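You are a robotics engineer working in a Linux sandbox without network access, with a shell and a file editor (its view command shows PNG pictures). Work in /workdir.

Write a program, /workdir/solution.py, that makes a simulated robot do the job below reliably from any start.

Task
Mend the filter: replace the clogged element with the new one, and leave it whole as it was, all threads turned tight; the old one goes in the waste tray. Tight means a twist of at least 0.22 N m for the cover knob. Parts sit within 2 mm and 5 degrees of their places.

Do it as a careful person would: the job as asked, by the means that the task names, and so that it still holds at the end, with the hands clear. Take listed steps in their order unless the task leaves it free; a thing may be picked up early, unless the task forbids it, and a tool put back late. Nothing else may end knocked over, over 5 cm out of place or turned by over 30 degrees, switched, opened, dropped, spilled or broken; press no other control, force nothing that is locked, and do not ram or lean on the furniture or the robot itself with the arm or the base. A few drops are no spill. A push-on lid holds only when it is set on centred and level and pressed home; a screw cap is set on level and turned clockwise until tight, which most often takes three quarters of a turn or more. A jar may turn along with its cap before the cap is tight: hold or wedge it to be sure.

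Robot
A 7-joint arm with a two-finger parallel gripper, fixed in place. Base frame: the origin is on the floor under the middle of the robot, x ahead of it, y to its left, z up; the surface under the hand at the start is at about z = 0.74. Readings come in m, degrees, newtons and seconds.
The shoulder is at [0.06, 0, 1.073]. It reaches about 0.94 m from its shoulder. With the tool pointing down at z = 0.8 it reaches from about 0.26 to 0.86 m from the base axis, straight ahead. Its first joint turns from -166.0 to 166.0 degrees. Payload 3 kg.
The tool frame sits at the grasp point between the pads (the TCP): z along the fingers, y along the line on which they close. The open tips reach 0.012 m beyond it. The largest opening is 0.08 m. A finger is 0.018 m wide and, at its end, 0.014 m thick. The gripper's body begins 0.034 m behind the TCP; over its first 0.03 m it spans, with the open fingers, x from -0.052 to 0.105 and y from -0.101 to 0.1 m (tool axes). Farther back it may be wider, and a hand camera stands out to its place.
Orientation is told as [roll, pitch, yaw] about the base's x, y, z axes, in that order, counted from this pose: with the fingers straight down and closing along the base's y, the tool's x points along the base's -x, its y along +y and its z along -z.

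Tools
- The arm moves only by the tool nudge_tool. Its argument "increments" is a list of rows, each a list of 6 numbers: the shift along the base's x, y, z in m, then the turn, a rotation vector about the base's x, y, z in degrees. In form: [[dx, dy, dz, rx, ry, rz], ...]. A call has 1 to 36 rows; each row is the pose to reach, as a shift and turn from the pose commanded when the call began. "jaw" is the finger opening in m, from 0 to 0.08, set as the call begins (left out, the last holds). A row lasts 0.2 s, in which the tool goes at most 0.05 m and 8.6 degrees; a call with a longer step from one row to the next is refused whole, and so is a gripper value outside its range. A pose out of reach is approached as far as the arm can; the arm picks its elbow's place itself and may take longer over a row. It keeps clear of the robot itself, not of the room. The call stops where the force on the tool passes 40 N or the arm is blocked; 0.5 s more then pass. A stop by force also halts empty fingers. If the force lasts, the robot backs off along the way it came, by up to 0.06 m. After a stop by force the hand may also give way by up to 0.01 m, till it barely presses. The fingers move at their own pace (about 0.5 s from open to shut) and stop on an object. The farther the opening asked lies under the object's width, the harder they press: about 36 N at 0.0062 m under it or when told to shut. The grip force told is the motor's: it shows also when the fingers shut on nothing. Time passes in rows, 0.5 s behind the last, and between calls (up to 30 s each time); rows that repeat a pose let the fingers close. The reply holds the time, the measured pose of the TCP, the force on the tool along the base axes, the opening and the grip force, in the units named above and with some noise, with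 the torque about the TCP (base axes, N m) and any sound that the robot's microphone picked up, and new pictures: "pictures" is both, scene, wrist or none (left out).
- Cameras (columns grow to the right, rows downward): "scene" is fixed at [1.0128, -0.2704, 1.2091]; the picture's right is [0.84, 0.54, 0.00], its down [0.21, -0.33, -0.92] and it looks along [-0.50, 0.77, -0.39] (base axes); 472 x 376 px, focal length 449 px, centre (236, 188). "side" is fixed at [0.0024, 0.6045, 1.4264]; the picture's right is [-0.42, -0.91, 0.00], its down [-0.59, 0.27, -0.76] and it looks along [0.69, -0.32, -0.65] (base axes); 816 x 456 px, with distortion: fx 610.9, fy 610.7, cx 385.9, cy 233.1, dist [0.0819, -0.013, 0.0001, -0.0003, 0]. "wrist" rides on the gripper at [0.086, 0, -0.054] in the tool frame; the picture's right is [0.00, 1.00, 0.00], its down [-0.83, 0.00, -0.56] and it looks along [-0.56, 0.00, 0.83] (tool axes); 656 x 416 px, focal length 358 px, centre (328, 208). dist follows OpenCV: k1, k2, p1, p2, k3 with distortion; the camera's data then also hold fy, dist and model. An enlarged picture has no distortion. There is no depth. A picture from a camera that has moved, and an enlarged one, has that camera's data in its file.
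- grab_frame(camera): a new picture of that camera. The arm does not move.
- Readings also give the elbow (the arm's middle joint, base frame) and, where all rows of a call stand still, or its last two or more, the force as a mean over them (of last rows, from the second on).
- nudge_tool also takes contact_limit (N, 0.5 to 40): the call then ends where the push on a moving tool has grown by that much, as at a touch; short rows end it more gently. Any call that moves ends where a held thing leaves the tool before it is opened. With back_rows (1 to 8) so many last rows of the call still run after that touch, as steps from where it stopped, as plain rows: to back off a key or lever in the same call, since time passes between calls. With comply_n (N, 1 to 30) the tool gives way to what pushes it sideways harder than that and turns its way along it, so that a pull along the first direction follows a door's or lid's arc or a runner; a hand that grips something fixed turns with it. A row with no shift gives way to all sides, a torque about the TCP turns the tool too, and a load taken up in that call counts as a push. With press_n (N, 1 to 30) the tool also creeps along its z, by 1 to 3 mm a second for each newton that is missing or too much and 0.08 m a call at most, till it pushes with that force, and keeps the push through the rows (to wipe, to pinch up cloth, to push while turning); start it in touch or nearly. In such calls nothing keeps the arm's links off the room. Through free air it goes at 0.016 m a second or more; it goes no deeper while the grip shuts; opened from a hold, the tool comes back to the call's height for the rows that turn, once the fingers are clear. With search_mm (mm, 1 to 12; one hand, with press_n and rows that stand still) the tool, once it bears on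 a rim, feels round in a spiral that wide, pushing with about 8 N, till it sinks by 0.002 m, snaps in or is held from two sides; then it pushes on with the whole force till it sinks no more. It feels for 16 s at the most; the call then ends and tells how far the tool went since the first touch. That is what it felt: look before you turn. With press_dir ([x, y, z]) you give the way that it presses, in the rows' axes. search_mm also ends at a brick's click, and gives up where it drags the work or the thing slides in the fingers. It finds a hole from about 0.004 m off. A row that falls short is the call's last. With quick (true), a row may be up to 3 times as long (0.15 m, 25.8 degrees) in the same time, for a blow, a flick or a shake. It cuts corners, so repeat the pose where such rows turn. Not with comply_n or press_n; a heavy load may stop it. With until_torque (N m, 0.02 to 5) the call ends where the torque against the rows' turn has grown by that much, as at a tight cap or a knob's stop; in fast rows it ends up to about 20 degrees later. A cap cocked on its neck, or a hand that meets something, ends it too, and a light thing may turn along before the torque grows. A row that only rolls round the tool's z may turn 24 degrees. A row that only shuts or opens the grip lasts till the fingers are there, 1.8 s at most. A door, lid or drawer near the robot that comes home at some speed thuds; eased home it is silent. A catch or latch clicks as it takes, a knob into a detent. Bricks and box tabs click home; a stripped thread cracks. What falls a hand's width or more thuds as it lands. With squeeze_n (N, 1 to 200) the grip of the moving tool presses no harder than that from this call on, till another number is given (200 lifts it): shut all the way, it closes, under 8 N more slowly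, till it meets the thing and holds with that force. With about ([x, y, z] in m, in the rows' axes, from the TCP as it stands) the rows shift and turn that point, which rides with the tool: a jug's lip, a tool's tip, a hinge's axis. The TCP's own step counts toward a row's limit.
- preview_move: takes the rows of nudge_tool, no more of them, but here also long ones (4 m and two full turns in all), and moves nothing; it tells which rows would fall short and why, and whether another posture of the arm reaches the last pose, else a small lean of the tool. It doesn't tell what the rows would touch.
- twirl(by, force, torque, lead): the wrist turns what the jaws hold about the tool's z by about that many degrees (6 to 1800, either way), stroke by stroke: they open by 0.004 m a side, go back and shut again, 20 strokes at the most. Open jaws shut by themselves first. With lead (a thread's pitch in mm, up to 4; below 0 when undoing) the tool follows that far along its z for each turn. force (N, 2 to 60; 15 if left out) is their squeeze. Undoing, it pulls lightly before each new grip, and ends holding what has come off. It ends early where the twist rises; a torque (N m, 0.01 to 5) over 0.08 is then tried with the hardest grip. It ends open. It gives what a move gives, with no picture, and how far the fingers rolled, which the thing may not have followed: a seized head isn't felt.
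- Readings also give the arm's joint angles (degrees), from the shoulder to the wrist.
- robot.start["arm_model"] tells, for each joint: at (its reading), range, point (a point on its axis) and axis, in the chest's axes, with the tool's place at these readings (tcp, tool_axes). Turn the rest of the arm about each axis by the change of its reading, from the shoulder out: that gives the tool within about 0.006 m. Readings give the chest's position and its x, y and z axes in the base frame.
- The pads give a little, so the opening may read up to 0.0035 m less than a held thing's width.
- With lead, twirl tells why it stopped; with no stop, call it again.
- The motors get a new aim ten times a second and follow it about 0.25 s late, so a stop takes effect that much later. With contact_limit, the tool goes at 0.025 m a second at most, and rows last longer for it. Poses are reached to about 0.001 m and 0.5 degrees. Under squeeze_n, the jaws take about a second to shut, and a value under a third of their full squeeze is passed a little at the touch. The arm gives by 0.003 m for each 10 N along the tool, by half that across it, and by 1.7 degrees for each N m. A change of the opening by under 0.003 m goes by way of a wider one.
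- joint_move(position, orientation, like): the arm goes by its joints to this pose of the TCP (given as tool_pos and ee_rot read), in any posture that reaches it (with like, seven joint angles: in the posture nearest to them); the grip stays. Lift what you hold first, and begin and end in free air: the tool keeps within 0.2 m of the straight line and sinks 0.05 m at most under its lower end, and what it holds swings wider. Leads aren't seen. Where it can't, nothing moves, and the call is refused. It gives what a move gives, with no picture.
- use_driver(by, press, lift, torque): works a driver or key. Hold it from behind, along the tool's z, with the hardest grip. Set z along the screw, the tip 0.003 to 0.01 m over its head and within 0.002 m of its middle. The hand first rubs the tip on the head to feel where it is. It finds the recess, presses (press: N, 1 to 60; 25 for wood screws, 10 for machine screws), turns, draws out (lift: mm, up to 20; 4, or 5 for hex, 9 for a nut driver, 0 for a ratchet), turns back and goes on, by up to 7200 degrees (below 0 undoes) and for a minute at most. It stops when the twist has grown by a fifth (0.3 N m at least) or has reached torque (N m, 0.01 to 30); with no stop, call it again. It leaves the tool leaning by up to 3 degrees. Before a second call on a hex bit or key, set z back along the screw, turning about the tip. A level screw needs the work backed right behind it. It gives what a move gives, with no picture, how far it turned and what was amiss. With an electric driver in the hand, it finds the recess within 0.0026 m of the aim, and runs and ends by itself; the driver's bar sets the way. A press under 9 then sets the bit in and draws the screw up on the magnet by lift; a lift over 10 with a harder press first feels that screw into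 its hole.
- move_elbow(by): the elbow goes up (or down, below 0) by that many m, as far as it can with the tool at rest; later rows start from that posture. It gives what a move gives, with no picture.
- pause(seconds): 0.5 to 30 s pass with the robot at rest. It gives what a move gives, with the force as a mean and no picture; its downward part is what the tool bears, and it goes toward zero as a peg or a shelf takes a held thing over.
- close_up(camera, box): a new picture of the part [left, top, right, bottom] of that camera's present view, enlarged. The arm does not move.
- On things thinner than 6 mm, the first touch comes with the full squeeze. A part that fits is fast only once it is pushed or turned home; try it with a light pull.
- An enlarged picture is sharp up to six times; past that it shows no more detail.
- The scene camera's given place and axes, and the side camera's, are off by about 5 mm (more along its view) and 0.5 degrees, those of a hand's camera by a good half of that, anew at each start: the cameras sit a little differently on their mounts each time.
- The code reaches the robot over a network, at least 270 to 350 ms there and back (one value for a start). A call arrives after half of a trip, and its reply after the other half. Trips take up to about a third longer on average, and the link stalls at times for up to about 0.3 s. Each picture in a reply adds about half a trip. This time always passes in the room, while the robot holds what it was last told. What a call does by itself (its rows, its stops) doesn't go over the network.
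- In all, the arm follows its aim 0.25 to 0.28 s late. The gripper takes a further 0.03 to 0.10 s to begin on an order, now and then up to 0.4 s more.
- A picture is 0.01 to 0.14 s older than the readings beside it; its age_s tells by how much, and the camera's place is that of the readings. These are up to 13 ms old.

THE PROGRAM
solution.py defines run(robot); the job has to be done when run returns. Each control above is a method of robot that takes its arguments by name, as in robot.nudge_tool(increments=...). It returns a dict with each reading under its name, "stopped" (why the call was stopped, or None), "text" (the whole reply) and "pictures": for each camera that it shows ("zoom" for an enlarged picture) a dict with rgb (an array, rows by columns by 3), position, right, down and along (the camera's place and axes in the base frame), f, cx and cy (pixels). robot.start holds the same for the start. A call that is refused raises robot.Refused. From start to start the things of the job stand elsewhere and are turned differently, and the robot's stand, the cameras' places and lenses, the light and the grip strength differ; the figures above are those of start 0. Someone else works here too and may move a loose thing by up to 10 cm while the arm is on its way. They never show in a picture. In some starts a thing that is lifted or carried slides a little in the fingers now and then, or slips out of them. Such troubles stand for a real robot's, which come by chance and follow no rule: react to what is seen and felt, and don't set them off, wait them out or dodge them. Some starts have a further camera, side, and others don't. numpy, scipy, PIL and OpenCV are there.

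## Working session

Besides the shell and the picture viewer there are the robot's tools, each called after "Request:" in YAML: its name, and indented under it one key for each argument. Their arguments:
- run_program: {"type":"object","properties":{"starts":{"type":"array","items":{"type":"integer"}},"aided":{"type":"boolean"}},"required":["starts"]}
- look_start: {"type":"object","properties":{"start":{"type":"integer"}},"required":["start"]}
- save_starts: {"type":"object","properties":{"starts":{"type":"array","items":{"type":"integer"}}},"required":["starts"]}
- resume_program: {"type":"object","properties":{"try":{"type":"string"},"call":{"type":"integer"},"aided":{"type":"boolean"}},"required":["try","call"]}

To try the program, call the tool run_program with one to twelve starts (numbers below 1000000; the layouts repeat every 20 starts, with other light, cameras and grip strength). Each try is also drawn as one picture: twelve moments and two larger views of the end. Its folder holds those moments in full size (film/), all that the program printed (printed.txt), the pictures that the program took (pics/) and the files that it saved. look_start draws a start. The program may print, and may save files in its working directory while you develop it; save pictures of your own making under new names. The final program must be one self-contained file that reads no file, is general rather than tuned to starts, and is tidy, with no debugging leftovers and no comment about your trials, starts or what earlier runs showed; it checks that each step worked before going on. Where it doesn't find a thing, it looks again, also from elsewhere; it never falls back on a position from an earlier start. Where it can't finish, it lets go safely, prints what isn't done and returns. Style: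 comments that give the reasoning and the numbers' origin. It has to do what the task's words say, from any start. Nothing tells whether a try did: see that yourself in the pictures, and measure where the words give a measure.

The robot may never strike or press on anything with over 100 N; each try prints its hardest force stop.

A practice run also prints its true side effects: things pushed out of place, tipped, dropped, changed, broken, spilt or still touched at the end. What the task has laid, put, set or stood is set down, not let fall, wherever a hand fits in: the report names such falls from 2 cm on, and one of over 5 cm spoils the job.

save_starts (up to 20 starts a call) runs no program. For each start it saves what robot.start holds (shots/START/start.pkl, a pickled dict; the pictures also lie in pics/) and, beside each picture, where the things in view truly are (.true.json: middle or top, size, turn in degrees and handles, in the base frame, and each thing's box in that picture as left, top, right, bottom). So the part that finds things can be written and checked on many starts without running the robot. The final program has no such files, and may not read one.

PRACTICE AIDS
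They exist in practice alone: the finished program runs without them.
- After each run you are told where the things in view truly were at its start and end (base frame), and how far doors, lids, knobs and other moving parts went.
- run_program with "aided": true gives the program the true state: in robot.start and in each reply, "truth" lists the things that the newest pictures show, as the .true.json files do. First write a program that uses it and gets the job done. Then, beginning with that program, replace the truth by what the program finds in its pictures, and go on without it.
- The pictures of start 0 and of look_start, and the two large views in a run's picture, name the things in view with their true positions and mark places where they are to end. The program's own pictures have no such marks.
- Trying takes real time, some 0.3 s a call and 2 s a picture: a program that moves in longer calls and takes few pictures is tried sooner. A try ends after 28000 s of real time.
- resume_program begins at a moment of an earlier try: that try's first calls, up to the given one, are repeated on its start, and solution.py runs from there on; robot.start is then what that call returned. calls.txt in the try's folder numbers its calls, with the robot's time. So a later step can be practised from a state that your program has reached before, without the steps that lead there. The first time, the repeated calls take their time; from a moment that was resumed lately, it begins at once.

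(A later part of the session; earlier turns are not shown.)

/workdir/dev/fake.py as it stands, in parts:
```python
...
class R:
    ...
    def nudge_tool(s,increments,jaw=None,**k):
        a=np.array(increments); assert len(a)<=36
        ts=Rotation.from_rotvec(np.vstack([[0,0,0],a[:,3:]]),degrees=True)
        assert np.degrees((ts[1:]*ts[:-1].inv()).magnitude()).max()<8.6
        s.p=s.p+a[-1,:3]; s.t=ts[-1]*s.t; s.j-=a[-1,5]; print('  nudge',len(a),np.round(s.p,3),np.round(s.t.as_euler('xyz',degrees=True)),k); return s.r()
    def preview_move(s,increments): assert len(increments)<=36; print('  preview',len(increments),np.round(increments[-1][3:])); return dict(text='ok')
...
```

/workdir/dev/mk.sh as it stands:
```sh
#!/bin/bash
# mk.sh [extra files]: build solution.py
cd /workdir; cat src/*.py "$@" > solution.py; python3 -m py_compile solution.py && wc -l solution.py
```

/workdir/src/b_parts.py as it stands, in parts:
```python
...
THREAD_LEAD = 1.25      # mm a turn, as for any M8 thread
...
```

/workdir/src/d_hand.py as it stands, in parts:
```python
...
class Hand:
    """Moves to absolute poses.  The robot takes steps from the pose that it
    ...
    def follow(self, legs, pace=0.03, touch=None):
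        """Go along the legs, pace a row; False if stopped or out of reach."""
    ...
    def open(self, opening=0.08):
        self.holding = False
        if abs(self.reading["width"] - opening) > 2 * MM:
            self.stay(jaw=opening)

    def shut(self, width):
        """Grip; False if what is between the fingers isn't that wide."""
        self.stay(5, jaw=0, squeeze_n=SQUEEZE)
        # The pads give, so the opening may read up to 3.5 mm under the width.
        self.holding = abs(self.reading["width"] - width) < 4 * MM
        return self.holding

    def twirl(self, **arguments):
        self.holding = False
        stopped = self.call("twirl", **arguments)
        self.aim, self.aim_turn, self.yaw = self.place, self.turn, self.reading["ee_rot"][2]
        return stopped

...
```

```bash
cd /workdir; grep -A42 "^> unscrew" runs/016_start14/log.txt | cut -c1-250 | head -60; echo; grep twirl runs/016_start10/log.txt | cut -c1-300
```

```text
> unscrew #33 wall 59
   #34 twirl 0 {'by': -1800, 'force': 30, 'lead': -1.25} 132.8 [452.4, 452.5, 842.6] [0.5, -0.4, -85.3] F [0.0, -0.2, 0.5] w 0.0546  ['fingers rolled: -950.0'] [0, 43, 51, 114, -47, 47, -196]
   #35 twirl 0 {'by': -1800, 'force': 30, 'lead': -1.25} 195.7 [452.5, 452.7, 845.5] [0.1, 0.1, -84.3] F [-0.2, 1.0, -0.2] w 0.0546  ['fingers rolled: -720.0'] [-1, 44, 53, 114, -48, 48, -196]
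   #36 twirl 0 {'by': -1800, 'force': 30, 'lead': -1.25} 256.6 [453.0, 452.7, 853.0] [-0.2, 0.0, -84.2] F [-0.1, 0.2, -0.6] w 0.0357 it has come off its thread and is still held ['fingers rolled: -720.0'] [-2, 44, 55, 113, -48, 49, -197]
   #37 nudge 5 {'jaw': 0, 'squeeze_n': 30} 258.5 [453.0, 452.7, 853.0] [-0.2, 0.0, -84.2] F [-0.7, 0.7, -0.7] w 0.0357   
< unscrew True
   #38 nudge 2 {'contact_limit': 12} 260.1 [453.1, 452.7, 870.9] [0.0, -0.5, -84.3] F [-0.1, -0.1, 0.2] w 0.0357   
  near 15 knob [453.1, 453.4, 864.3] tilt 0.7@164 q 0.81 moved [-0.0, 0.8, 0.4] err [0.1, 1.4, 0.3] tilt 0
> set_down [296.8, 410.9, 738.9] -90.3 0.0 #40 wall 245
   #41 nudge 1  262.5 [452.9, 452.9, 879.0] [0.0, -0.4, -84.3] F [-0.3, 0.0, -0.4] w 0.0357   
   #42 nudge 11  266.4 [294.9, 411.0, 791.2] [0.2, -0.1, -90.4] F [0.3, 0.3, 0.7] w 0.0 stopped in row 11: the held thing left the tool; the command  
   #43 nudge 3 {'jaw': np.float64(0.056400000000000006)} 268.2 [294.9, 411.1, 791.3] [0.2, -0.1, -90.3] F [-0.2, 0.3, -0.8] w 0.0564   
> search knob [295.0, 411.7, 784.6] #43 wall 251
   #44 nudge 7  270.5 [295.7, 411.4, 888.0] [0.2, -0.1, -90.4] F [-0.1, -0.5, 0.7] w 0.0564   
   #45 nudge 21  275.5 [271.9, 387.8, 889.7] [0.0, -0.1, 157.2] F [0.3, -0.3, 0.9] w 0.0564   
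   #46 nudge 20  280.5 [248.8, 365.5, 966.4] [0.2, -0.1, 44.6] F [0.4, 0.6, 0.5] w 0.0564   
   #47 move_ 0 {'by': 0.3} 282.2 [248.7, 365.6, 966.4] [0.1, -0.1, 44.7] F [0.0, -0.5, -0.2] w 0.0564  ['out of reach, approached as far as the arm can: row 1'] [26, -18, 38, 151, 16, 44, 6]
> guesses knob  0.7  #48 wall 259
< guesses ['[284.0, 397.4, 773.7] tilt 15.6@-177', '[287.8, 407.5, 759.0] tilt 118.6@18', '[283.5, 400.2, 775.9] tilt 165.6@16']
> confirm knob   #48 wall 259
   #49 nudge 12  286.6 [284.1, 399.3, 889.2] [0.5, -0.2, 94.9] F [-0.2, -0.2, 0.6] w 0.0564   
   #50 move_ 0 {'by': 0.3} 287.7 [284.0, 399.3, 889.3] [0.4, -0.2, 94.9] F [-0.7, -1.0, -0.2] w 0.0564  ['out of reach, approached as far as the arm can: row 1'] [24, 4, 36, 145, -4, 31, -31]
  near 16 knob None q 0.00 moved None 
  near 17 knob [288.1, 406.6, 761.7] tilt 126.2@16 q 0.66 moved [0.2, -0.8, 2.7] err [-6.9, -3.4, 5.7] tilt 49
  near 18 knob [292.3, 403.5, 766.7] tilt 156.2@78 q 0.54 moved [8.7, 3.4, -9.2] err [-2.7, -6.5, 10.7] tilt 49
  near 19 knob None q 0.00 moved None 
< confirm [288.1, 407.5, 759.9] tilt 125.5@17
< search [288.1, 407.5, 759.9] tilt 125.5@17
> put_aside knob #51 wall 265
   #52 nudge 12  293.0 [288.6, 409.4, 889.6] [0.2, 0.0, 44.6] F [-0.5, 0.2, 0.0] w 0.0564   
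   #53 move_ 0 {'by': 0.3} 294.2 [288.6, 409.4, 889.6] [0.2, 0.0, 44.7] F [0.1, 0.7, 0.6] w 0.0564  ['out of reach, approached as far as the arm can: row 1'] [28, 6, 32, 144, -6, 32, 20]
  near 20 knob None q 0.00 moved None 
> search knob [288.1, 407.5, 759.9] #54 wall 269
   #55 nudge 6  297.2 [243.8, 362.3, 965.9] [0.2, -0.1, 44.7] F [-0.3, 0.3, -0.1] w 0.0564   
   #56 move_ 0 {'by': 0.3} 298.3 [244.0, 362.6, 966.0] [0.2, 0.0, 44.7] F [-1.1, 1.2, -0.4] w 0.0564  ['out of reach, approached as far as the arm can: row 1'] [32, -18, 32, 152, 14, 44, 8]
> guesses knob  0.7  #57 wall 272
< guesses ['[295.2, 410.1, 754.8] tilt 50.3@-156', '[289.0, 408.0, 750.9] tilt 15.2@-140', '[285.7, 403.7, 767.6] tilt 168.4@45']
> confirm knob   #57 wall 273
   #58 nudge 12  302.7 [294.9, 411.0, 890.6] [0.3, 0.1, 94.7] F [0.5, 0.0, 0.3] w 0.0564   
   #59 move_ 0 {'by': 0.3} 303.8 [294.8, 410.9, 890.6] [0.3, 0.1, 94.6] F [-0.1, -0.1, 0.3] w 0.0564  ['out of reach, approached as far as the arm can: row 1'] [29, 6, 31, 142, -6, 32, -30]
  near 21 knob [295.5, 409.6, 754.7] tilt 48.9@-159 q 0.83 moved [0.3, -0.5, -0.1] err [0.5, -0.4, -1.3] tilt 49
  near 22 knob [293.4, 406.9, 760.0] tilt 22.2@-98 q 0.61 moved [4.5, -1.1, 9.1] err [-1.6, -3.1, 4.0] tilt 49
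  near 23 knob [292.7, 403.9, 767.5] tilt 160.1@87 q 0.52 moved [7.0, 0.2, -0.2] err [-2.3, -6.1, 11.5] tilt 49

   #34 twirl 0 {'by': -1800, 'force': 30, 'lead': -1.25} 130.0 [488.0, 488.1, 845.7] [0.9, 0.1, -94.8] F [-0.3, -0.4, 0.3] w 0.0542  ['fingers rolled: -940.0'] [6, 48, 48, 102, -46, 51, -189]
   #35 twirl 0 {'by': -1800, 'force': 30, 'lead': -1.25} 192.3 [487.7, 487.9, 848.9] [0.4, 0.2, -94.3] F [-0.5, -0.7, -0.1] w 0.0542  ['fingers rolled: -720.0'] [6, 48, 49, 102, -46, 52, -190]
   #36 twirl 0 {'by': -1800, 'force': 30, 'lead': -1.25} 256.2 [487.9, 487.8, 851.6] [-0.1, 0.3, -94.6] F [0.5, 0.2, 0.5] w 0.0542  ['fingers rolled: -720.0'] [5, 48, 50, 102, -46, 52, -190]
   #37 twirl 0 {'by': -1800, 'force': 30, 'lead': -1.25} 320.1 [487.5, 487.7, 853.9] [-0.1, 0.4, 106.0] F [-0.2, 0.4, -0.3] w 0.0547  ['fingers rolled: -381.0'] [27, 36, 24, 104, -21, 44, -44]
   #38 twirl 0 {'by': -1800, 'force': 30, 'lead': -1.25} 329.0 [487.7, 487.9, 859.2] [0.1, -0.5, -93.8] F [1.0, 0.3, -0.6] w 0.0347 it has come off its thread and is still held ['fingers rolled: -160.0'] [5, 48, 51, 102, -45, 54, -191]
   #212 twirl 0 {'by': 1800, 'force': 20, 'lead': 1.25, 'torque': 0.35} 704.8 [487.7, 488.3, 846.3] [0.1, 0.7, -75.6] F [0.5, 0.2, 0.1] w 0.0546  ['fingers rolled: 1020.0'] [56, 34, -8, 105, 8, 41, 119]
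   #213 twirl 0 {'by': 1800, 'force': 20, 'lead': 1.25, 'torque': 0.35} 769.2 [487.8, 487.4, 843.0] [0.2, 0.7, -76.1] F [1.0, 0.1, 0.6] w 0.0546  ['fingers rolled: 900.0'] [58, 35, -10, 105, 10, 40, 118]
   #214 twirl 0 {'by': 1800, 'force': 20, 'lead': 1.25, 'torque': 0.35} 805.9 [487.8, 487.9, 842.1] [0.0, -0.3, 67.2] F [0.1, -0.6, 0.0] w 0.0548 the twist at the wrist rose to the torque asked for ['fingers rolled: 260.0'] [33, 36, 17, 104, -15, 42, -9]
```

```bash
cd /workdir; tail -22 runs/016_start1/calls.txt | cut -c1-160; grep twirl runs/016_start1/log.txt | tail -1 | cut -c1-250
cat > dev/torque.py <<'E'

def run(robot):
    hand = Hand(robot)
    print(robot.start['text'])
    r = robot.pause(seconds=2); t0 = np.array(r['ft_torque']); print('free', t0)
    print('shut', hand.shut(0.0364), hand.reading['width'], hand.reading['gripper_force'])
    robot.nudge_tool(increments=[[0]*6]*4, jaw=0, squeeze_n=200)
    def tz(n=4):
        rs = [robot.pause(seconds=1) for _ in range(n)]
        return round(float(np.mean([r['ft_torque'][2] for r in rs])), 3), rs[-1]['ee_rot'][2], rs[-1]['joint angles'][6], rs[-1]['gripper_force']
    print('held', tz())
    for k in range(26):
        robot.nudge_tool(increments=[[0, 0, 0, 0, 0, 0.25 if k < 12 else 1.5]] * 2)
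        print('ccw', k, tz(2))
E
dev/mk.sh dev/torque.py
```

```text
197 533.7 s grab_frame
198 536.2 s nudge_tool
199 537.7 s nudge_tool
200 539.3 s nudge_tool
201 540.7 s nudge_tool
202 541.1 s grab_frame
203 542.9 s nudge_tool
204 545.0 s nudge_tool
205 545.4 s grab_frame
206 547.2 s nudge_tool
207 611.7 s twirl
208 674.6 s twirl
209 709.6 s twirl
210 711.2 s nudge_tool
211 713.0 s nudge_tool
212 715.7 s nudge_tool
213 716.1 s grab_frame
214 719.8 s nudge_tool
215 720.1 s grab_frame
216 722.5 s nudge_tool
217 722.8 s grab_frame
218 725.5 s nudge_tool
   #209 twirl 0 {'by': 1800, 'force': 20, 'lead': 1.25, 'torque': 0.35} 709.6 [590.3, -49.8, 844.6] [0.0, -1.0, 35.3] F [-0.2, -0.7, 0.3] w 0.0538 the twist at the wrist rose to the torque asked for ['fingers rolled: 233.0'] [-8, 19, 2, 132, 0, 29, -
1283 solution.py
```

Request:
resume_program:
  try: "016_start1"
  call: 209
  aided: true

```text
start 1: the program ran to its end; ended at 827 s after 85 calls; force stops 0; side effects: filter knob is still touched; picture: runs/017_start1/film.png
truly, at the start (base frame, m): new element middle [0.473, 0.144, 0.763], turned -168.0 degrees; filter cover middle [0.59, -0.05, 0.794], turned -90.0 degrees; cover knob middle [0.59, -0.05, 0.833], turned -90.0 degrees; waste tray inside top [0.578, -0.281, 0.744], turned -87.0 degrees; filter leaflet middle [0.841, 0.063, 0.873], turned -99.0 degrees
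truly, at the end (base frame, m): new element middle [0.589, -0.05, 0.777], turned -167.0 degrees; filter cover middle [0.59, -0.05, 0.794], turned -91.0 degrees; cover knob middle [0.59, -0.05, 0.833], turned -49.0 degrees; clogged element middle [0.579, -0.282, 0.767], turned -116.0 degrees; waste tray inside top [0.578, -0.281, 0.744], turned -87.0 degrees; waste tray middle [0.578, -0.281, 0.755], turned -87.0 degrees; filter leaflet middle [0.841, 0.063, 0.873], turned -99.0 degrees
clock: 681.0
tool_pos: [0.5903, -0.0496, 0.8506]
ee_rot: [0.4, 1.0, 33.1]
wrist_force: [0.3, 1.3, -1.2]
mean force: [0.17, 0.1, 0.08]
ft_torque: [0.03, -0.01, 0.02]
width: 0.0527
gripper_force: 0.1
joint angles: [-4.4, 18.8, -0.9, 130.2, 0.1, 32.1, -38.4]
elbow: [0.2396, -0.0155, 1.3471]
chest position: [-0.0001, -0.0, 1.0728]
chest axes: [[1.0, 0.0, 0.0], [0.0, 1.0, 0.0], [0.0, 0.0, 1.0]]
fingers rolled: 234.0
strokes: 4
stopped: the twist at the wrist rose to the torque asked for
free [ 0.02  0.   -0.02]
shut True 0.0344 31.2
held (0.152, 33.2, -38.5, 30.8)
ccw 0 (-0.06, 33.2, -38.5, 30.7)
ccw 1 (0.055, 33.4, -38.5, 30.4)
ccw 2 (0.11, 33.9, -38.9, 30.6)
ccw 3 (0.08, 33.9, -38.9, 31.0)
ccw 4 (-0.085, 33.9, -39.0, 30.9)
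ccw 5 (0.05, 34.4, -39.3, 30.3)
ccw 6 (0.12, 34.4, -39.4, 30.8)
ccw 7 (0.03, 35.0, -40.3, 31.0)
ccw 8 (0.14, 35.0, -40.3, 31.0)
ccw 9 (-0.125, 35.5, -40.6, 31.2)
ccw 10 (0.13, 35.5, -40.6, 30.6)
ccw 11 (-0.075, 35.9, -40.9, 30.8)
ccw 12 (-0.1, 37.3, -42.1, 31.1)
ccw 13 (-0.195, 38.7, -43.3, 31.1)
ccw 14 (-0.1, 40.2, -44.7, 31.2)
ccw 15 (0.005, 41.6, -45.9, 30.9)
ccw 16 (-0.075, 43.4, -47.5, 31.0)
ccw 17 (-0.05, 44.8, -48.7, 31.1)
ccw 18 (0.0, 46.5, -50.9, 31.1)
ccw 19 (-0.07, 47.9, -52.2, 30.9)
ccw 20 (0.0, 49.4, -53.5, 31.1)
ccw 21 (-0.015, 50.8, -54.7, 30.6)
ccw 22 (-0.035, 52.3, -56.0, 31.6)
ccw 23 (-0.01, 53.7, -57.3, 31.1)
ccw 24 (-0.045, 55.2, -58.6, 31.6)
ccw 25 (-0.05, 57.0, -60.3, 30.9)
```

```bash
cd /workdir; cat > dev/torque.py <<'E'

def run(robot):
    hand = Hand(robot)
    def turn():
        r = robot.grab_frame(camera='scene')
        return [(t['name'][:11], {k: v for k, v in t.items() if k in ('turn', 'centre', 'turned', 'yaw')}) for t in r['truth'] if 'knob' in t['name']]
    print([t for t in robot.grab_frame(camera='scene')['truth'] if 'knob' in t['name']])
    def tz(n=12):
        rs = [robot.pause(seconds=0.5) for _ in range(n)]
        z = [r['ft_torque'][2] for r in rs]
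        return round(float(np.mean(z)), 3), round(float(np.std(z)), 3), rs[-1]['ee_rot'][2], rs[-1]['wrist_force']
    print('free', tz(), turn())
    print('shut', hand.shut(0.0364), hand.reading['width'], hand.reading['gripper_force'])
    print('held', tz(), turn())
    for k in range(14):
        robot.nudge_tool(increments=[[0, 0, 0, 0, 0, -0.7]] * 2)
        t = tz()
        print('cw', k, t, turn())
        if abs(t[0]) > 0.45: break
    for k in range(14):
        robot.nudge_tool(increments=[[0, 0, 0, 0, 0, 1.0]] * 2)
        print('ccw', k, tz(), turn())
    hand.open()
E
dev/mk.sh dev/torque.py
```

```text
1292 solution.py
```

Request:
resume_program:
  try: "016_start1"
  call: 209
  aided: true

```text
start 1: the program ran to its end; ended at 1228 s after 421 calls; force stops 0; side effects: none; picture: runs/018_start1/film.png
truly, at the start (base frame, m): new element middle [0.473, 0.144, 0.763], turned -168.0 degrees; filter cover middle [0.59, -0.05, 0.794], turned -90.0 degrees; cover knob middle [0.59, -0.05, 0.833], turned -90.0 degrees; waste tray inside top [0.578, -0.281, 0.744], turned -87.0 degrees; filter leaflet middle [0.841, 0.063, 0.873], turned -99.0 degrees
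truly, at the end (base frame, m): filter cover middle [0.59, -0.05, 0.794], turned -91.0 degrees; cover knob middle [0.59, -0.05, 0.833], turned -69.0 degrees; clogged element middle [0.579, -0.282, 0.767], turned -116.0 degrees; waste tray inside top [0.578, -0.281, 0.744], turned -87.0 degrees; waste tray middle [0.578, -0.281, 0.755], turned -87.0 degrees; filter leaflet middle [0.841, 0.063, 0.873], turned -99.0 degrees
]) [('cover knob', {'centre': [0.59, -0.05, 0.833], 'yaw': -74.0})]
cw 6 (0.251, 0.109, 28.3, [-0.6, 0.1, 0.5]) [('cover knob', {'centre': [0.59, -0.05, 0.833], 'yaw': -75.0})]
cw 7 (0.214, 0.153, 27.7, [0.2, -0.2, 1.7]) [('cover knob', {'centre': [0.59, -0.05, 0.833], 'yaw': -75.0})]
cw 8 (0.187, 0.128, 27.0, [-0.3, -0.2, 0.2]) [('cover knob', {'centre': [0.59, -0.05, 0.833], 'yaw': -76.0})]
cw 9 (0.258, 0.117, 26.3, [-1.2, 0.4, 0.8]) [('cover knob', {'centre': [0.59, -0.05, 0.833], 'yaw': -77.0})]
cw 10 (0.189, 0.15, 25.6, [0.4, 0.2, 0.3]) [('cover knob', {'centre': [0.59, -0.05, 0.833], 'yaw': -77.0})]
cw 11 (0.202, 0.126, 25.0, [1.3, -0.3, 0.5]) [('cover knob', {'centre': [0.59, -0.05, 0.833], 'yaw': -78.0})]
cw 12 (0.243, 0.112, 24.4, [-0.3, 1.3, 0.4]) [('cover knob', {'centre': [0.59, -0.05, 0.833], 'yaw': -78.0})]
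cw 13 (0.198, 0.123, 23.7, [0.3, 0.6, -0.2]) [('cover knob', {'centre': [0.59, -0.05, 0.833], 'yaw': -79.0})]
ccw 0 (0.092, 0.09, 24.5, [1.0, -0.9, 0.4]) [('cover knob', {'centre': [0.59, -0.05, 0.833], 'yaw': -79.0})]
ccw 1 (0.033, 0.104, 25.1, [-0.3, 0.4, 0.2]) [('cover knob', {'centre': [0.59, -0.05, 0.833], 'yaw': -79.0})]
ccw 2 (-0.05, 0.093, 26.2, [0.5, 0.2, -0.5]) [('cover knob', {'centre': [0.59, -0.05, 0.833], 'yaw': -79.0})]
ccw 3 (-0.07, 0.12, 27.2, [0.6, -0.4, -0.2]) [('cover knob', {'centre': [0.59, -0.05, 0.833], 'yaw': -78.0})]
ccw 4 (-0.077, 0.115, 28.0, [-0.6, 0.4, 2.8]) [('cover knob', {'centre': [0.59, -0.05, 0.833], 'yaw': -78.0})]
ccw 5 (-0.106, 0.132, 28.9, [-1.1, 1.1, 0.2]) [('cover knob', {'centre': [0.59, -0.05, 0.833], 'yaw': -77.0})]
ccw 6 (-0.079, 0.122, 29.8, [0.2, -0.2, 0.0]) [('cover knob', {'centre': [0.59, -0.05, 0.833], 'yaw': -76.0})]
ccw 7 (-0.112, 0.118, 30.9, [-1.3, 0.0, 1.9]) [('cover knob', {'centre': [0.59, -0.05, 0.833], 'yaw': -75.0})]
ccw 8 (-0.091, 0.112, 31.8, [1.0, -1.1, 0.1]) [('cover knob', {'centre': [0.59, -0.05, 0.833], 'yaw': -74.0})]
ccw 9 (-0.074, 0.111, 33.0, [-0.3, 0.5, -0.6]) [('cover knob', {'centre': [0.59, -0.05, 0.833], 'yaw': -73.0})]
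ccw 10 (-0.126, 0.093, 33.9, [-0.3, -0.4, -0.4]) [('cover knob', {'centre': [0.59, -0.05, 0.833], 'yaw': -72.0})]
ccw 11 (-0.075, 0.095, 34.8, [-1.0, 0.9, 1.1]) [('cover knob', {'centre': [0.59, -0.05, 0.833], 'yaw': -71.0})]
ccw 12 (-0.085, 0.095, 36.0, [-1.8, -0.8, 0.9]) [('cover knob', {'centre': [0.59, -0.05, 0.833], 'yaw': -70.0})]
ccw 13 (-0.074, 0.103, 36.9, [0.6, 0.4, -0.2]) [('cover knob', {'centre': [0.59, -0.05, 0.833], 'yaw': -69.0})]
```

```bash
cd /workdir; cut -c1-330 runs/018_start1/printed.txt | head -14; ls runs/018_start1
```

```text
[{'name': 'cover knob', 'centre': [0.59, -0.05, 0.833], 'size': [0.036, 0.036, 0.03], 'yaw': -71.0, 'tilt': 0, 'foot_top_z': [0.818, 0.848]}]
free (-0.002, 0.014, 33.1, [0.5, 0.4, -0.6]) [('cover knob', {'centre': [0.59, -0.05, 0.833], 'yaw': -71.0})]
shut True 0.0343 31.2
held (0.077, 0.104, 33.2, [-0.2, 1.6, -0.1]) [('cover knob', {'centre': [0.59, -0.05, 0.833], 'yaw': -71.0})]
cw 0 (0.14, 0.137, 32.5, [-1.7, 0.1, 1.6]) [('cover knob', {'centre': [0.59, -0.05, 0.833], 'yaw': -71.0})]
cw 1 (0.185, 0.127, 31.7, [-2.8, 1.7, -0.2]) [('cover knob', {'centre': [0.59, -0.05, 0.833], 'yaw': -72.0})]
cw 2 (0.166, 0.116, 31.2, [-1.0, 0.6, 0.7]) [('cover knob', {'centre': [0.59, -0.05, 0.833], 'yaw': -72.0})]
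cw 3 (0.178, 0.114, 30.5, [-1.6, -0.9, 1.6]) [('cover knob', {'centre': [0.59, -0.05, 0.833], 'yaw': -73.0})]
cw 4 (0.215, 0.114, 29.7, [0.1, 1.3, -1.3]) [('cover knob', {'centre': [0.59, -0.05, 0.833], 'yaw': -73.0})]
cw 5 (0.17, 0.119, 29.0, [0.0, 0.3, -1.2]) [('cover knob', {'centre': [0.59, -0.05, 0.833], 'yaw': -74.0})]
cw 6 (0.251, 0.109, 28.3, [-0.6, 0.1, 0.5]) [('cover knob', {'centre': [0.59, -0.05, 0.833], 'yaw': -75.0})]
cw 7 (0.214, 0.153, 27.7, [0.2, -0.2, 1.7]) [('cover knob', {'centre': [0.59, -0.05, 0.833], 'yaw': -75.0})]
cw 8 (0.187, 0.128, 27.0, [-0.3, -0.2, 0.2]) [('cover knob', {'centre': [0.59, -0.05, 0.833], 'yaw': -76.0})]
cw 9 (0.258, 0.117, 26.3, [-1.2, 0.4, 0.8]) [('cover knob', {'centre': [0.59, -0.05, 0.833], 'yaw': -77.0})]
calls.txt
film
film.png
pics
printed.txt
solution.py
```

```bash
cd /workdir; cat > dev/torque.py <<'E'

def run(robot):
    hand = Hand(robot)
    def turn():
        r = robot.grab_frame(camera='scene')
        return [t['yaw'] for t in r['truth'] if 'knob' in t['name']]
    def tz(n=16):
        rs = [robot.pause(seconds=0.5) for _ in range(n)]
        z = np.array([r['ft_torque'] for r in rs])
        return np.round(z.mean(0), 3).tolist(), np.round(z.std(0), 3).tolist(), rs[-1]['ee_rot'][2], rs[-1]['gripper_force']
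    for f in (8, 15, 22, 30):
        robot.nudge_tool(increments=[[0]*6]*6, jaw=0, squeeze_n=f)
        print('held', f, tz(), turn())
    for k in range(16):
        r = robot.nudge_tool(increments=[[0, 0, 0, 0, 0, -a] for a in (2, 4, 6, 8, 8)])
        print('cw', k, tz(), turn(), r['stopped'], [l for l in r['text'].split('\n') if 'hear' in l])
    hand.open()
E
dev/mk.sh dev/torque.py
```

```text
1286 solution.py
```

Request:
resume_program:
  try: "016_start1"
  call: 209
  aided: true

```text
start 1: the program ran to its end; ended at 1168 s after 361 calls; force stops 0; side effects: none; picture: runs/019_start1/film.png
truly, at the start (base frame, m): new element middle [0.473, 0.144, 0.763], turned -168.0 degrees; filter cover middle [0.59, -0.05, 0.794], turned -90.0 degrees; cover knob middle [0.59, -0.05, 0.833], turned -90.0 degrees; waste tray inside top [0.578, -0.281, 0.744], turned -87.0 degrees; filter leaflet middle [0.841, 0.063, 0.873], turned -99.0 degrees
truly, at the end (base frame, m): filter cover middle [0.59, -0.05, 0.794], turned -91.0 degrees; cover knob middle [0.59, -0.05, 0.833], turned -78.0 degrees; clogged element middle [0.579, -0.282, 0.767], turned -116.0 degrees; waste tray inside top [0.578, -0.281, 0.744], turned -87.0 degrees; waste tray middle [0.578, -0.281, 0.755], turned -87.0 degrees; filter leaflet middle [0.841, 0.063, 0.873], turned -99.0 degrees
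held 8 ([0.01, -0.003, 0.065], [0.13, 0.047, 0.047], 33.2, 8.4) [-71.0]
held 15 ([0.013, -0.004, 0.085], [0.214, 0.083, 0.08], 33.3, 15.3) [-71.0]
held 22 ([-0.105, -0.051, 0.099], [0.261, 0.11, 0.087], 33.0, 18.2) [-71.0]
held 30 ([0.023, -0.049, 0.168], [0.29, 0.149, 0.08], 33.1, 30.3) [-71.0]
cw 0 ([0.078, -0.021, 0.296], [0.264, 0.068, 0.113], 25.5, 30.9) [-76.0] None []
cw 1 ([0.012, 0.008, 0.069], [0.296, 0.069, 0.136], 17.1, 31.2) [-77.0] None []
cw 2 ([-0.008, 0.025, -0.079], [0.286, 0.083, 0.087], 8.9, 30.9) [-77.0] None []
cw 3 ([-0.102, 0.006, -0.083], [0.307, 0.057, 0.138], 0.8, 30.3) [-76.0] None []
cw 4 ([-0.054, -0.03, 0.19], [0.293, 0.09, 0.106], -6.7, 30.7) [-76.0] None []
cw 5 ([0.022, 0.007, 0.082], [0.277, 0.075, 0.107], -15.0, 30.6) [-77.0] None []
cw 6 ([-0.113, 0.015, -0.109], [0.288, 0.085, 0.109], -23.5, 30.8) [-76.0] None []
cw 7 ([-0.002, -0.007, 0.016], [0.248, 0.153, 0.133], -30.9, 30.6) [-76.0] None []
cw 8 ([-0.081, 0.057, 0.176], [0.212, 0.222, 0.068], -38.9, 30.9) [-77.0] None []
cw 9 ([-0.053, 0.024, 0.018], [0.19, 0.196, 0.084], -46.8, 30.7) [-77.0] None []
cw 10 ([-0.076, 0.051, -0.115], [0.196, 0.216, 0.096], -55.3, 30.8) [-76.0] None []
cw 11 ([-0.068, 0.146, 0.157], [0.109, 0.239, 0.098], -62.8, 30.4) [-77.0] None []
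cw 12 ([-0.019, 0.082, 0.126], [0.07, 0.297, 0.075], -70.8, 31.1) [-77.0] None []
cw 13 ([-0.032, 0.084, 0.019], [0.067, 0.261, 0.076], -79.1, 31.6) [-77.0] None []
cw 14 ([-0.048, 0.137, -0.116], [0.067, 0.281, 0.065], -87.2, 30.8) [-76.0] None []
cw 15 ([0.068, 0.269, 0.246], [0.094, 0.251, 0.061], -94.7, 30.6) [-78.0] None []
```

```bash
cd /workdir; cut -c1-330 runs/019_start1/printed.txt
```

```text
held 8 ([0.01, -0.003, 0.065], [0.13, 0.047, 0.047], 33.2, 8.4) [-71.0]
held 15 ([0.013, -0.004, 0.085], [0.214, 0.083, 0.08], 33.3, 15.3) [-71.0]
held 22 ([-0.105, -0.051, 0.099], [0.261, 0.11, 0.087], 33.0, 18.2) [-71.0]
held 30 ([0.023, -0.049, 0.168], [0.29, 0.149, 0.08], 33.1, 30.3) [-71.0]
cw 0 ([0.078, -0.021, 0.296], [0.264, 0.068, 0.113], 25.5, 30.9) [-76.0] None []
cw 1 ([0.012, 0.008, 0.069], [0.296, 0.069, 0.136], 17.1, 31.2) [-77.0] None []
cw 2 ([-0.008, 0.025, -0.079], [0.286, 0.083, 0.087], 8.9, 30.9) [-77.0] None []
cw 3 ([-0.102, 0.006, -0.083], [0.307, 0.057, 0.138], 0.8, 30.3) [-76.0] None []
cw 4 ([-0.054, -0.03, 0.19], [0.293, 0.09, 0.106], -6.7, 30.7) [-76.0] None []
cw 5 ([0.022, 0.007, 0.082], [0.277, 0.075, 0.107], -15.0, 30.6) [-77.0] None []
cw 6 ([-0.113, 0.015, -0.109], [0.288, 0.085, 0.109], -23.5, 30.8) [-76.0] None []
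cw 7 ([-0.002, -0.007, 0.016], [0.248, 0.153, 0.133], -30.9, 30.6) [-76.0] None []
cw 8 ([-0.081, 0.057, 0.176], [0.212, 0.222, 0.068], -38.9, 30.9) [-77.0] None []
cw 9 ([-0.053, 0.024, 0.018], [0.19, 0.196, 0.084], -46.8, 30.7) [-77.0] None []
cw 10 ([-0.076, 0.051, -0.115], [0.196, 0.216, 0.096], -55.3, 30.8) [-76.0] None []
cw 11 ([-0.068, 0.146, 0.157], [0.109, 0.239, 0.098], -62.8, 30.4) [-77.0] None []
cw 12 ([-0.019, 0.082, 0.126], [0.07, 0.297, 0.075], -70.8, 31.1) [-77.0] None []
cw 13 ([-0.032, 0.084, 0.019], [0.067, 0.261, 0.076], -79.1, 31.6) [-77.0] None []
cw 14 ([-0.048, 0.137, -0.116], [0.067, 0.281, 0.065], -87.2, 30.8) [-76.0] None []
cw 15 ([0.068, 0.269, 0.246], [0.094, 0.251, 0.061], -94.7, 30.6) [-78.0] None []
```

```bash
cd /workdir; cat > dev/torque.py <<'E'

def run(robot):
    hand = Hand(robot)
    def turn():
        r = robot.grab_frame(camera='scene')
        return [t['yaw'] for t in r['truth'] if 'knob' in t['name']]
    def tz(n=10):
        rs = [robot.pause(seconds=0.5) for _ in range(n)]
        z = np.array([r['ft_torque'] for r in rs])
        return np.round(z.mean(0), 3).tolist(), np.round(z.std(0), 3).tolist(), rs[-1]['tool_pos'], rs[-1]['ee_rot'], rs[-1]['gripper_force'], rs[-1]['width'], rs[-1]['mean force']
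    for z, yaw in ((0.845, 33), (0.840, 33), (0.835, 33), (0.830, 33), (0.835, 26), (0.835, 19), (0.835, 11), (0.840, 19), (0.845, 19)):
        hand.open(0.056)
        for _ in range(3): hand.follow([[0.59, -0.05, z, yaw, 0]], 0.003)
        hand.shut(0.0364); hand.holding = False
        print('held', z, yaw, tz(), turn())
    hand.open()
E
dev/mk.sh dev/torque.py
```

```text
1285 solution.py
```

Request:
resume_program:
  try: "016_start1"
  call: 209
  aided: true

```text
start 1: the program ran to its end; ended at 875 s after 145 calls; force stops 0; side effects: none; picture: runs/020_start1/film.png
truly, at the start (base frame, m): new element middle [0.473, 0.144, 0.763], turned -168.0 degrees; filter cover middle [0.59, -0.05, 0.794], turned -90.0 degrees; cover knob middle [0.59, -0.05, 0.833], turned -90.0 degrees; waste tray inside top [0.578, -0.281, 0.744], turned -87.0 degrees; filter leaflet middle [0.841, 0.063, 0.873], turned -99.0 degrees
truly, at the end (base frame, m): filter cover middle [0.59, -0.05, 0.794], turned -91.0 degrees; cover knob middle [0.59, -0.05, 0.833], turned -71.0 degrees; clogged element middle [0.579, -0.282, 0.767], turned -116.0 degrees; waste tray inside top [0.578, -0.281, 0.744], turned -87.0 degrees; waste tray middle [0.578, -0.281, 0.755], turned -87.0 degrees; filter leaflet middle [0.841, 0.063, 0.873], turned -99.0 degrees
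held 0.845 33 ([0.121, -0.029, 0.219], [0.354, 0.208, 0.127], [0.5896, -0.0503, 0.8445], [0.1, -0.1, 33.0], 31.1, 0.0346, [-0.04, -0.43, 0.41]) [-71.0]
held 0.84 33 ([0.135, 0.033, 0.164], [0.523, 0.13, 0.164], [0.5908, -0.0493, 0.8396], [0.1, -0.1, 33.3], 31.1, 0.0346, [0.05, -0.27, 0.29]) [-71.0]
held 0.835 33 ([0.181, 0.015, 0.179], [0.363, 0.126, 0.181], [0.5899, -0.05, 0.835], [-0.1, -0.1, 33.0], 30.9, 0.0346, [2.01, -3.04, -0.01]) [-71.0]
held 0.83 33 ([0.069, -0.001, 0.122], [0.381, 0.17, 0.148], [0.5897, -0.05, 0.8302], [0.3, 0.2, 33.3], 30.7, 0.0343, [-0.9, -0.09, 0.07]) [-71.0]
held 0.835 26 ([-0.061, -0.026, 0.143], [0.466, 0.102, 0.128], [0.5901, -0.0502, 0.835], [0.2, 0.2, 26.2], 31.1, 0.035, [0.11, 0.11, 0.15]) [-72.0]
held 0.835 19 ([0.033, 0.009, 0.006], [0.455, 0.136, 0.122], [0.5903, -0.0499, 0.8347], [0.2, 0.2, 18.8], 31.4, 0.0356, [-0.39, 0.2, -0.09]) [-71.0]
held 0.835 11 ([0.037, 0.006, -0.04], [0.386, 0.12, 0.125], [0.5891, -0.0502, 0.8349], [0.1, 0.2, 10.8], 30.6, 0.035, [0.18, 0.31, -0.15]) [-71.0]
held 0.84 19 ([0.02, -0.028, 0.004], [0.451, 0.116, 0.133], [0.5898, -0.0501, 0.8401], [0.1, 0.1, 19.0], 31.2, 0.0357, [-0.26, -0.28, 0.16]) [-71.0]
held 0.845 19 ([-0.123, -0.037, 0.024], [0.315, 0.078, 0.115], [0.5894, -0.0504, 0.8455], [0.1, 0.2, 19.0], 31.2, 0.0356, [-0.02, -0.77, -0.05]) [-71.0]
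```

```bash
cd /workdir; cat > dev/torque.py <<'E'

def run(robot):
    hand = Hand(robot)
    def turn():
        r = robot.grab_frame(camera='scene')
        return [(t['yaw'], t['centre']) for t in r['truth'] if 'knob' in t['name']]
    for torque in (0.35, 0.45, 0.55, 0.7, 0.9, 1.3, 2.0):
        hand.open(0.056)
        for _ in range(3): hand.follow([[0.59, -0.05, 0.838, 60, 0]], 0.003)
        s = hand.twirl(by=180, force=30, lead=THREAD_LEAD, torque=torque)
        print(torque, turn(), [l for l in hand.reading['text'].split('\n') if l.split(':')[0] in ('clock', 'tool_pos', 'fingers rolled', 'strokes', 'stopped', 'heard')])
    hand.open()
E
dev/mk.sh dev/torque.py
```

```text
1281 solution.py
```

Request:
resume_program:
  try: "016_start1"
  call: 209
  aided: true

```text
start 1: the program ran to its end; ended at 806 s after 43 calls; force stops 1, the hardest at 40 N; side effects: none; picture: runs/021_start1/film.png
truly, at the start (base frame, m): new element middle [0.473, 0.144, 0.763], turned -168.0 degrees; filter cover middle [0.59, -0.05, 0.794], turned -90.0 degrees; cover knob middle [0.59, -0.05, 0.833], turned -90.0 degrees; waste tray inside top [0.578, -0.281, 0.744], turned -87.0 degrees; filter leaflet middle [0.841, 0.063, 0.873], turned -99.0 degrees
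truly, at the end (base frame, m): filter cover middle [0.59, -0.05, 0.794], turned -91.0 degrees; cover knob middle [0.59, -0.05, 0.833], turned -88.0 degrees; clogged element middle [0.579, -0.282, 0.767], turned -116.0 degrees; waste tray inside top [0.578, -0.281, 0.744], turned -87.0 degrees; waste tray middle [0.578, -0.281, 0.755], turned -87.0 degrees; filter leaflet middle [0.841, 0.063, 0.873], turned -99.0 degrees
0.35 [(-77.0, [0.59, -0.05, 0.833])] ['clock: 698.2', 'tool_pos: [0.5902, -0.0499, 0.8372]', 'fingers rolled: 1.0', 'strokes: 2', 'stopped: the twist at the wrist rose to the torque asked for']
0.45 [(-80.0, [0.59, -0.05, 0.833])] ['clock: 715.5', 'tool_pos: [0.5896, -0.0503, 0.8378]', 'fingers rolled: 1.0', 'strokes: 2', 'stopped: the twist at the wrist rose to the torque asked for']
0.55 [(-80.0, [0.59, -0.05, 0.833])] ['clock: 733.4', 'tool_pos: [0.5898, -0.0505, 0.838]', 'fingers rolled: 1.0', 'strokes: 2', 'stopped: the twist at the wrist rose to the torque asked for']
0.7 [(-80.0, [0.59, -0.05, 0.833])] ['clock: 750.8', 'tool_pos: [0.5907, -0.0496, 0.8381]', 'fingers rolled: 1.0', 'strokes: 2', 'stopped: the twist at the wrist rose to the torque asked for']
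0.9 [(-83.0, [0.59, -0.05, 0.833])] ['clock: 766.8', 'tool_pos: [0.5888, -0.0541, 0.8396]', 'fingers rolled: 180.0', 'strokes: 2']
1.3 [(-86.0, [0.59, -0.05, 0.833])] ['clock: 786.7', 'tool_pos: [0.5912, -0.0462, 0.8388]', 'fingers rolled: 180.0', 'strokes: 2']
2.0 [(-88.0, [0.59, -0.05, 0.833])] ['clock: 803.6', 'tool_pos: [0.5899, -0.0497, 0.8389]', 'stopped: the force on the tool passed its limit at 40 N (the readings are from after the stop); the commanded pose is now the measured one', 'fingers rolled: 134.0', 'strokes: 2']
```

```bash
cd /workdir; grep -B6 -A12 "^> unscrew" runs/016_start1/log.txt | cut -c1-200
cat > dev/torque.py <<'E'

def run(robot):
    hand = Hand(robot)
    def turn():
        r = robot.grab_frame(camera='scene')
        return [t['yaw'] for t in r['truth'] if 'knob' in t['name']]
    def tz(n=20):
        rs = [robot.pause(seconds=0.5) for _ in range(n)]
        z = np.array([r['ft_torque'] for r in rs])
        return np.round(z.mean(0), 3).tolist(), np.round(z.std(0), 3).tolist(), rs[-1]['ee_rot'][2], rs[-1]['gripper_force'], rs[-1]['width']
    print(robot.grab_frame(camera='scene').keys(), robot.preview_move(increments=[[0]*6]).keys())
    print('held', tz(), turn())
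    for k in range(14):
        robot.nudge_tool(increments=[[0, 0, 0, 0, 0, a] for a in ((2, 2) if k < 4 else (3, 5, 5))])
        print('ccw', k, tz(), turn())
    for k in range(18):
        robot.nudge_tool(increments=[[0, 0, 0, 0, 0, -a] for a in (2, 4, 4)])
        print('cw', k, tz(), turn())
    hand.open()
E
dev/mk.sh dev/torque.py
```

```text
   #29 nudge 3 {'contact_limit': 4} 59.0 [589.1, -50.3, 840.5] [0.0, 0.0, 0.3] F [1.0, 1.3, -0.3] w 0.0561   
  near 15 knob [590.7, -49.8, 833.4] tilt 0.8@10 q 0.79 moved [0.9, 0.0, 0.1] err [0.7, 0.2, 0.4] tilt 0
   #31 nudge 1 {'contact_limit': 4} 60.8 [591.2, -49.8, 840.6] [0.0, 0.0, 0.3] F [0.1, -1.2, 0.0] w 0.0561   
   #32 nudge 5 {'jaw': 0, 'squeeze_n': 30} 62.9 [591.2, -49.9, 840.5] [0.0, -0.1, 0.3] F [-0.6, -0.1, 0.2] w 0.0357   
  near 16 knob [590.0, -49.6, 834.0] tilt 0.3@16 q 0.81 moved [-0.7, 0.2, 0.6] err [-0.0, 0.4, 1.0] tilt 0
< grasp True
> unscrew #33 wall 84
   #34 twirl 0 {'by': -1800, 'force': 30, 'lead': -1.25} 136.1 [589.6, -49.9, 843.3] [0.6, -0.2, -139.9] F [0.0, -0.2, 1.0] w 0.0546  ['fingers rolled: -941.0'] [-57, 31, 50, 129, -41, 37, -197]
   #35 twirl 0 {'by': -1800, 'force': 30, 'lead': -1.25} 211.4 [589.7, -50.3, 846.2] [0.1, 0.0, -139.3] F [-0.6, -0.8, 0.1] w 0.0546  ['fingers rolled: -900.0'] [-50, 27, 43, 129, -33, 35, -204]
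   #36 twirl 0 {'by': -1800, 'force': 30, 'lead': -1.25} 256.3 [589.6, -49.8, 853.2] [0.0, -0.1, -139.6] F [0.4, -0.3, -0.6] w 0.0355 it has come off its thread and is still held ['fingers rolled: -54
   #37 nudge 5 {'jaw': 0, 'squeeze_n': 30} 258.1 [589.6, -49.8, 853.2] [0.0, -0.1, -139.6] F [-0.9, 0.6, -0.8] w 0.0355   
< unscrew True
   #38 nudge 2 {'contact_limit': 12} 259.8 [589.8, -50.6, 872.3] [0.0, -0.1, -139.6] F [0.1, 0.0, -0.4] w 0.0355   
  near 17 knob [590.4, -49.3, 865.6] tilt 0.6@118 q 0.82 moved [0.6, 1.3, 0.3] err [0.4, 0.7, 1.6] tilt 0
> set_down [419.9, -49.7, 740.3] -135.0 0.0 #40 wall 299
   #41 nudge 1  262.5 [589.2, -50.0, 880.2] [0.0, -0.1, -139.6] F [0.1, 0.6, -0.5] w 0.0355   
   #42 nudge 12  265.9 [417.3, -50.5, 785.4] [-0.2, 0.0, -134.9] F [0.2, -0.7, -1.1] w 0.0355   
  near 18 knob [418.2, -48.8, 779.1] tilt 0.4@124 q 0.79 moved [0.5, 0.3, 0.4] err [0.2, 1.2, 1.1] tilt 0
   #44 nudge 2 {'contact_limit': 4} 268.1 [418.4, -50.9, 776.5] [-0.2, 0.0, -134.9] F [-0.1, -0.3, -0.5] w 0.0355   
1288 solution.py
```

Request:
resume_program:
  try: "016_start1"
  call: 32
  aided: true

```text
start 1: the program ran to its end; ended at 1023 s after 728 calls; force stops 0; side effects: none; picture: runs/022_start1/film.png
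truly, at the start (base frame, m): new element middle [0.473, 0.144, 0.763], turned -168.0 degrees; filter cover middle [0.59, -0.05, 0.794], turned -90.0 degrees; cover knob middle [0.59, -0.05, 0.833], turned -90.0 degrees; waste tray inside top [0.578, -0.281, 0.744], turned -87.0 degrees; filter leaflet middle [0.841, 0.063, 0.873], turned -99.0 degrees
truly, at the end (base frame, m): new element middle [0.473, 0.144, 0.763], turned -168.0 degrees; filter cover middle [0.59, -0.05, 0.794], turned -90.0 degrees; cover knob middle [0.59, -0.05, 0.833], turned -103.0 degrees; waste tray inside top [0.578, -0.281, 0.744], turned -87.0 degrees; waste tray middle [0.578, -0.281, 0.755], turned -87.0 degrees; filter leaflet middle [0.841, 0.063, 0.873], turned -99.0 degrees
6, 0.021, 0.019], 3.9, 31.1, 0.0358) [-86.0]
ccw 2 ([-0.024, -0.01, -0.025], [0.023, 0.025, 0.024], 5.8, 31.2, 0.0358) [-84.0]
ccw 3 ([-0.027, -0.006, -0.021], [0.021, 0.024, 0.027], 7.9, 30.9, 0.0358) [-82.0]
ccw 4 ([-0.003, 0.012, -0.02], [0.018, 0.024, 0.016], 12.9, 30.9, 0.0358) [-77.0]
ccw 5 ([-0.022, -0.01, -0.002], [0.02, 0.021, 0.021], 17.9, 30.2, 0.0358) [-72.0]
ccw 6 ([-0.033, -0.018, 0.002], [0.021, 0.025, 0.015], 22.7, 30.5, 0.0358) [-67.0]
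ccw 7 ([-0.078, -0.035, 0.0], [0.032, 0.032, 0.02], 27.8, 30.9, 0.0358) [-62.0]
ccw 8 ([-0.119, -0.057, 0.004], [0.032, 0.036, 0.024], 33.2, 30.6, 0.0358) [-57.0]
ccw 9 ([-0.023, -0.021, -0.011], [0.016, 0.024, 0.019], 37.9, 31.0, 0.0358) [-52.0]
ccw 10 ([0.006, 0.02, -0.007], [0.017, 0.021, 0.019], 43.0, 30.5, 0.0358) [-47.0]
ccw 11 ([-0.086, -0.112, -0.006], [0.034, 0.032, 0.024], 47.9, 30.8, 0.0358) [-42.0]
ccw 12 ([-0.075, -0.155, -0.016], [0.027, 0.028, 0.014], 53.1, 30.9, 0.0358) [-37.0]
ccw 13 ([-0.012, -0.026, -0.02], [0.018, 0.014, 0.019], 58.0, 30.9, 0.0358) [-32.0]
cw 0 ([-0.002, -0.009, 0.012], [0.022, 0.02, 0.023], 54.1, 31.3, 0.0358) [-36.0]
cw 1 ([-0.007, -0.016, -0.002], [0.017, 0.025, 0.017], 50.3, 30.8, 0.0358) [-40.0]
cw 2 ([-0.005, -0.018, 0.01], [0.016, 0.023, 0.019], 46.4, 30.6, 0.0358) [-44.0]
cw 3 ([0.0, -0.001, 0.009], [0.022, 0.017, 0.02], 42.1, 31.0, 0.0358) [-48.0]
cw 4 ([-0.005, -0.01, 0.002], [0.022, 0.018, 0.022], 38.0, 31.2, 0.0358) [-52.0]
cw 5 ([-0.014, -0.008, 0.009], [0.01, 0.019, 0.015], 34.2, 30.9, 0.0358) [-56.0]
cw 6 ([-0.022, -0.01, 0.018], [0.018, 0.019, 0.019], 30.4, 31.5, 0.0358) [-60.0]
cw 7 ([0.007, 0.013, 0.005], [0.023, 0.012, 0.022], 26.2, 29.9, 0.0358) [-64.0]
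cw 8 ([-0.004, 0.002, 0.01], [0.019, 0.016, 0.023], 22.3, 30.6, 0.0358) [-68.0]
cw 9 ([-0.025, -0.013, -0.001], [0.02, 0.02, 0.021], 18.1, 31.0, 0.0358) [-72.0]
cw 10 ([0.002, 0.006, -0.018], [0.021, 0.022, 0.02], 14.1, 30.7, 0.0358) [-76.0]
cw 11 ([-0.094, -0.029, -0.004], [0.055, 0.028, 0.033], 10.2, 30.9, 0.0358) [-80.0]
cw 12 ([-0.175, 0.01, 0.034], [0.027, 0.029, 0.026], 6.3, 30.6, 0.0358) [-84.0]
cw 13 ([-0.086, 0.001, 0.027], [0.022, 0.027, 0.021], 2.2, 31.4, 0.0358) [-88.0]
cw 14 ([0.0, 0.028, 0.022], [0.077, 0.078, 0.041], -1.8, 30.5, 0.0358) [-92.0]
cw 15 ([0.048, -0.018, 0.021], [0.199, 0.179, 0.055], -6.0, 31.0, 0.0358) [-96.0]
cw 16 ([-0.042, 0.088, 0.044], [0.198, 0.186, 0.06], -10.0, 31.2, 0.0358) [-100.0]
cw 17 ([0.034, -0.027, 0.007], [0.18, 0.218, 0.082], -13.7, 31.3, 0.0358) [-103.0]
```

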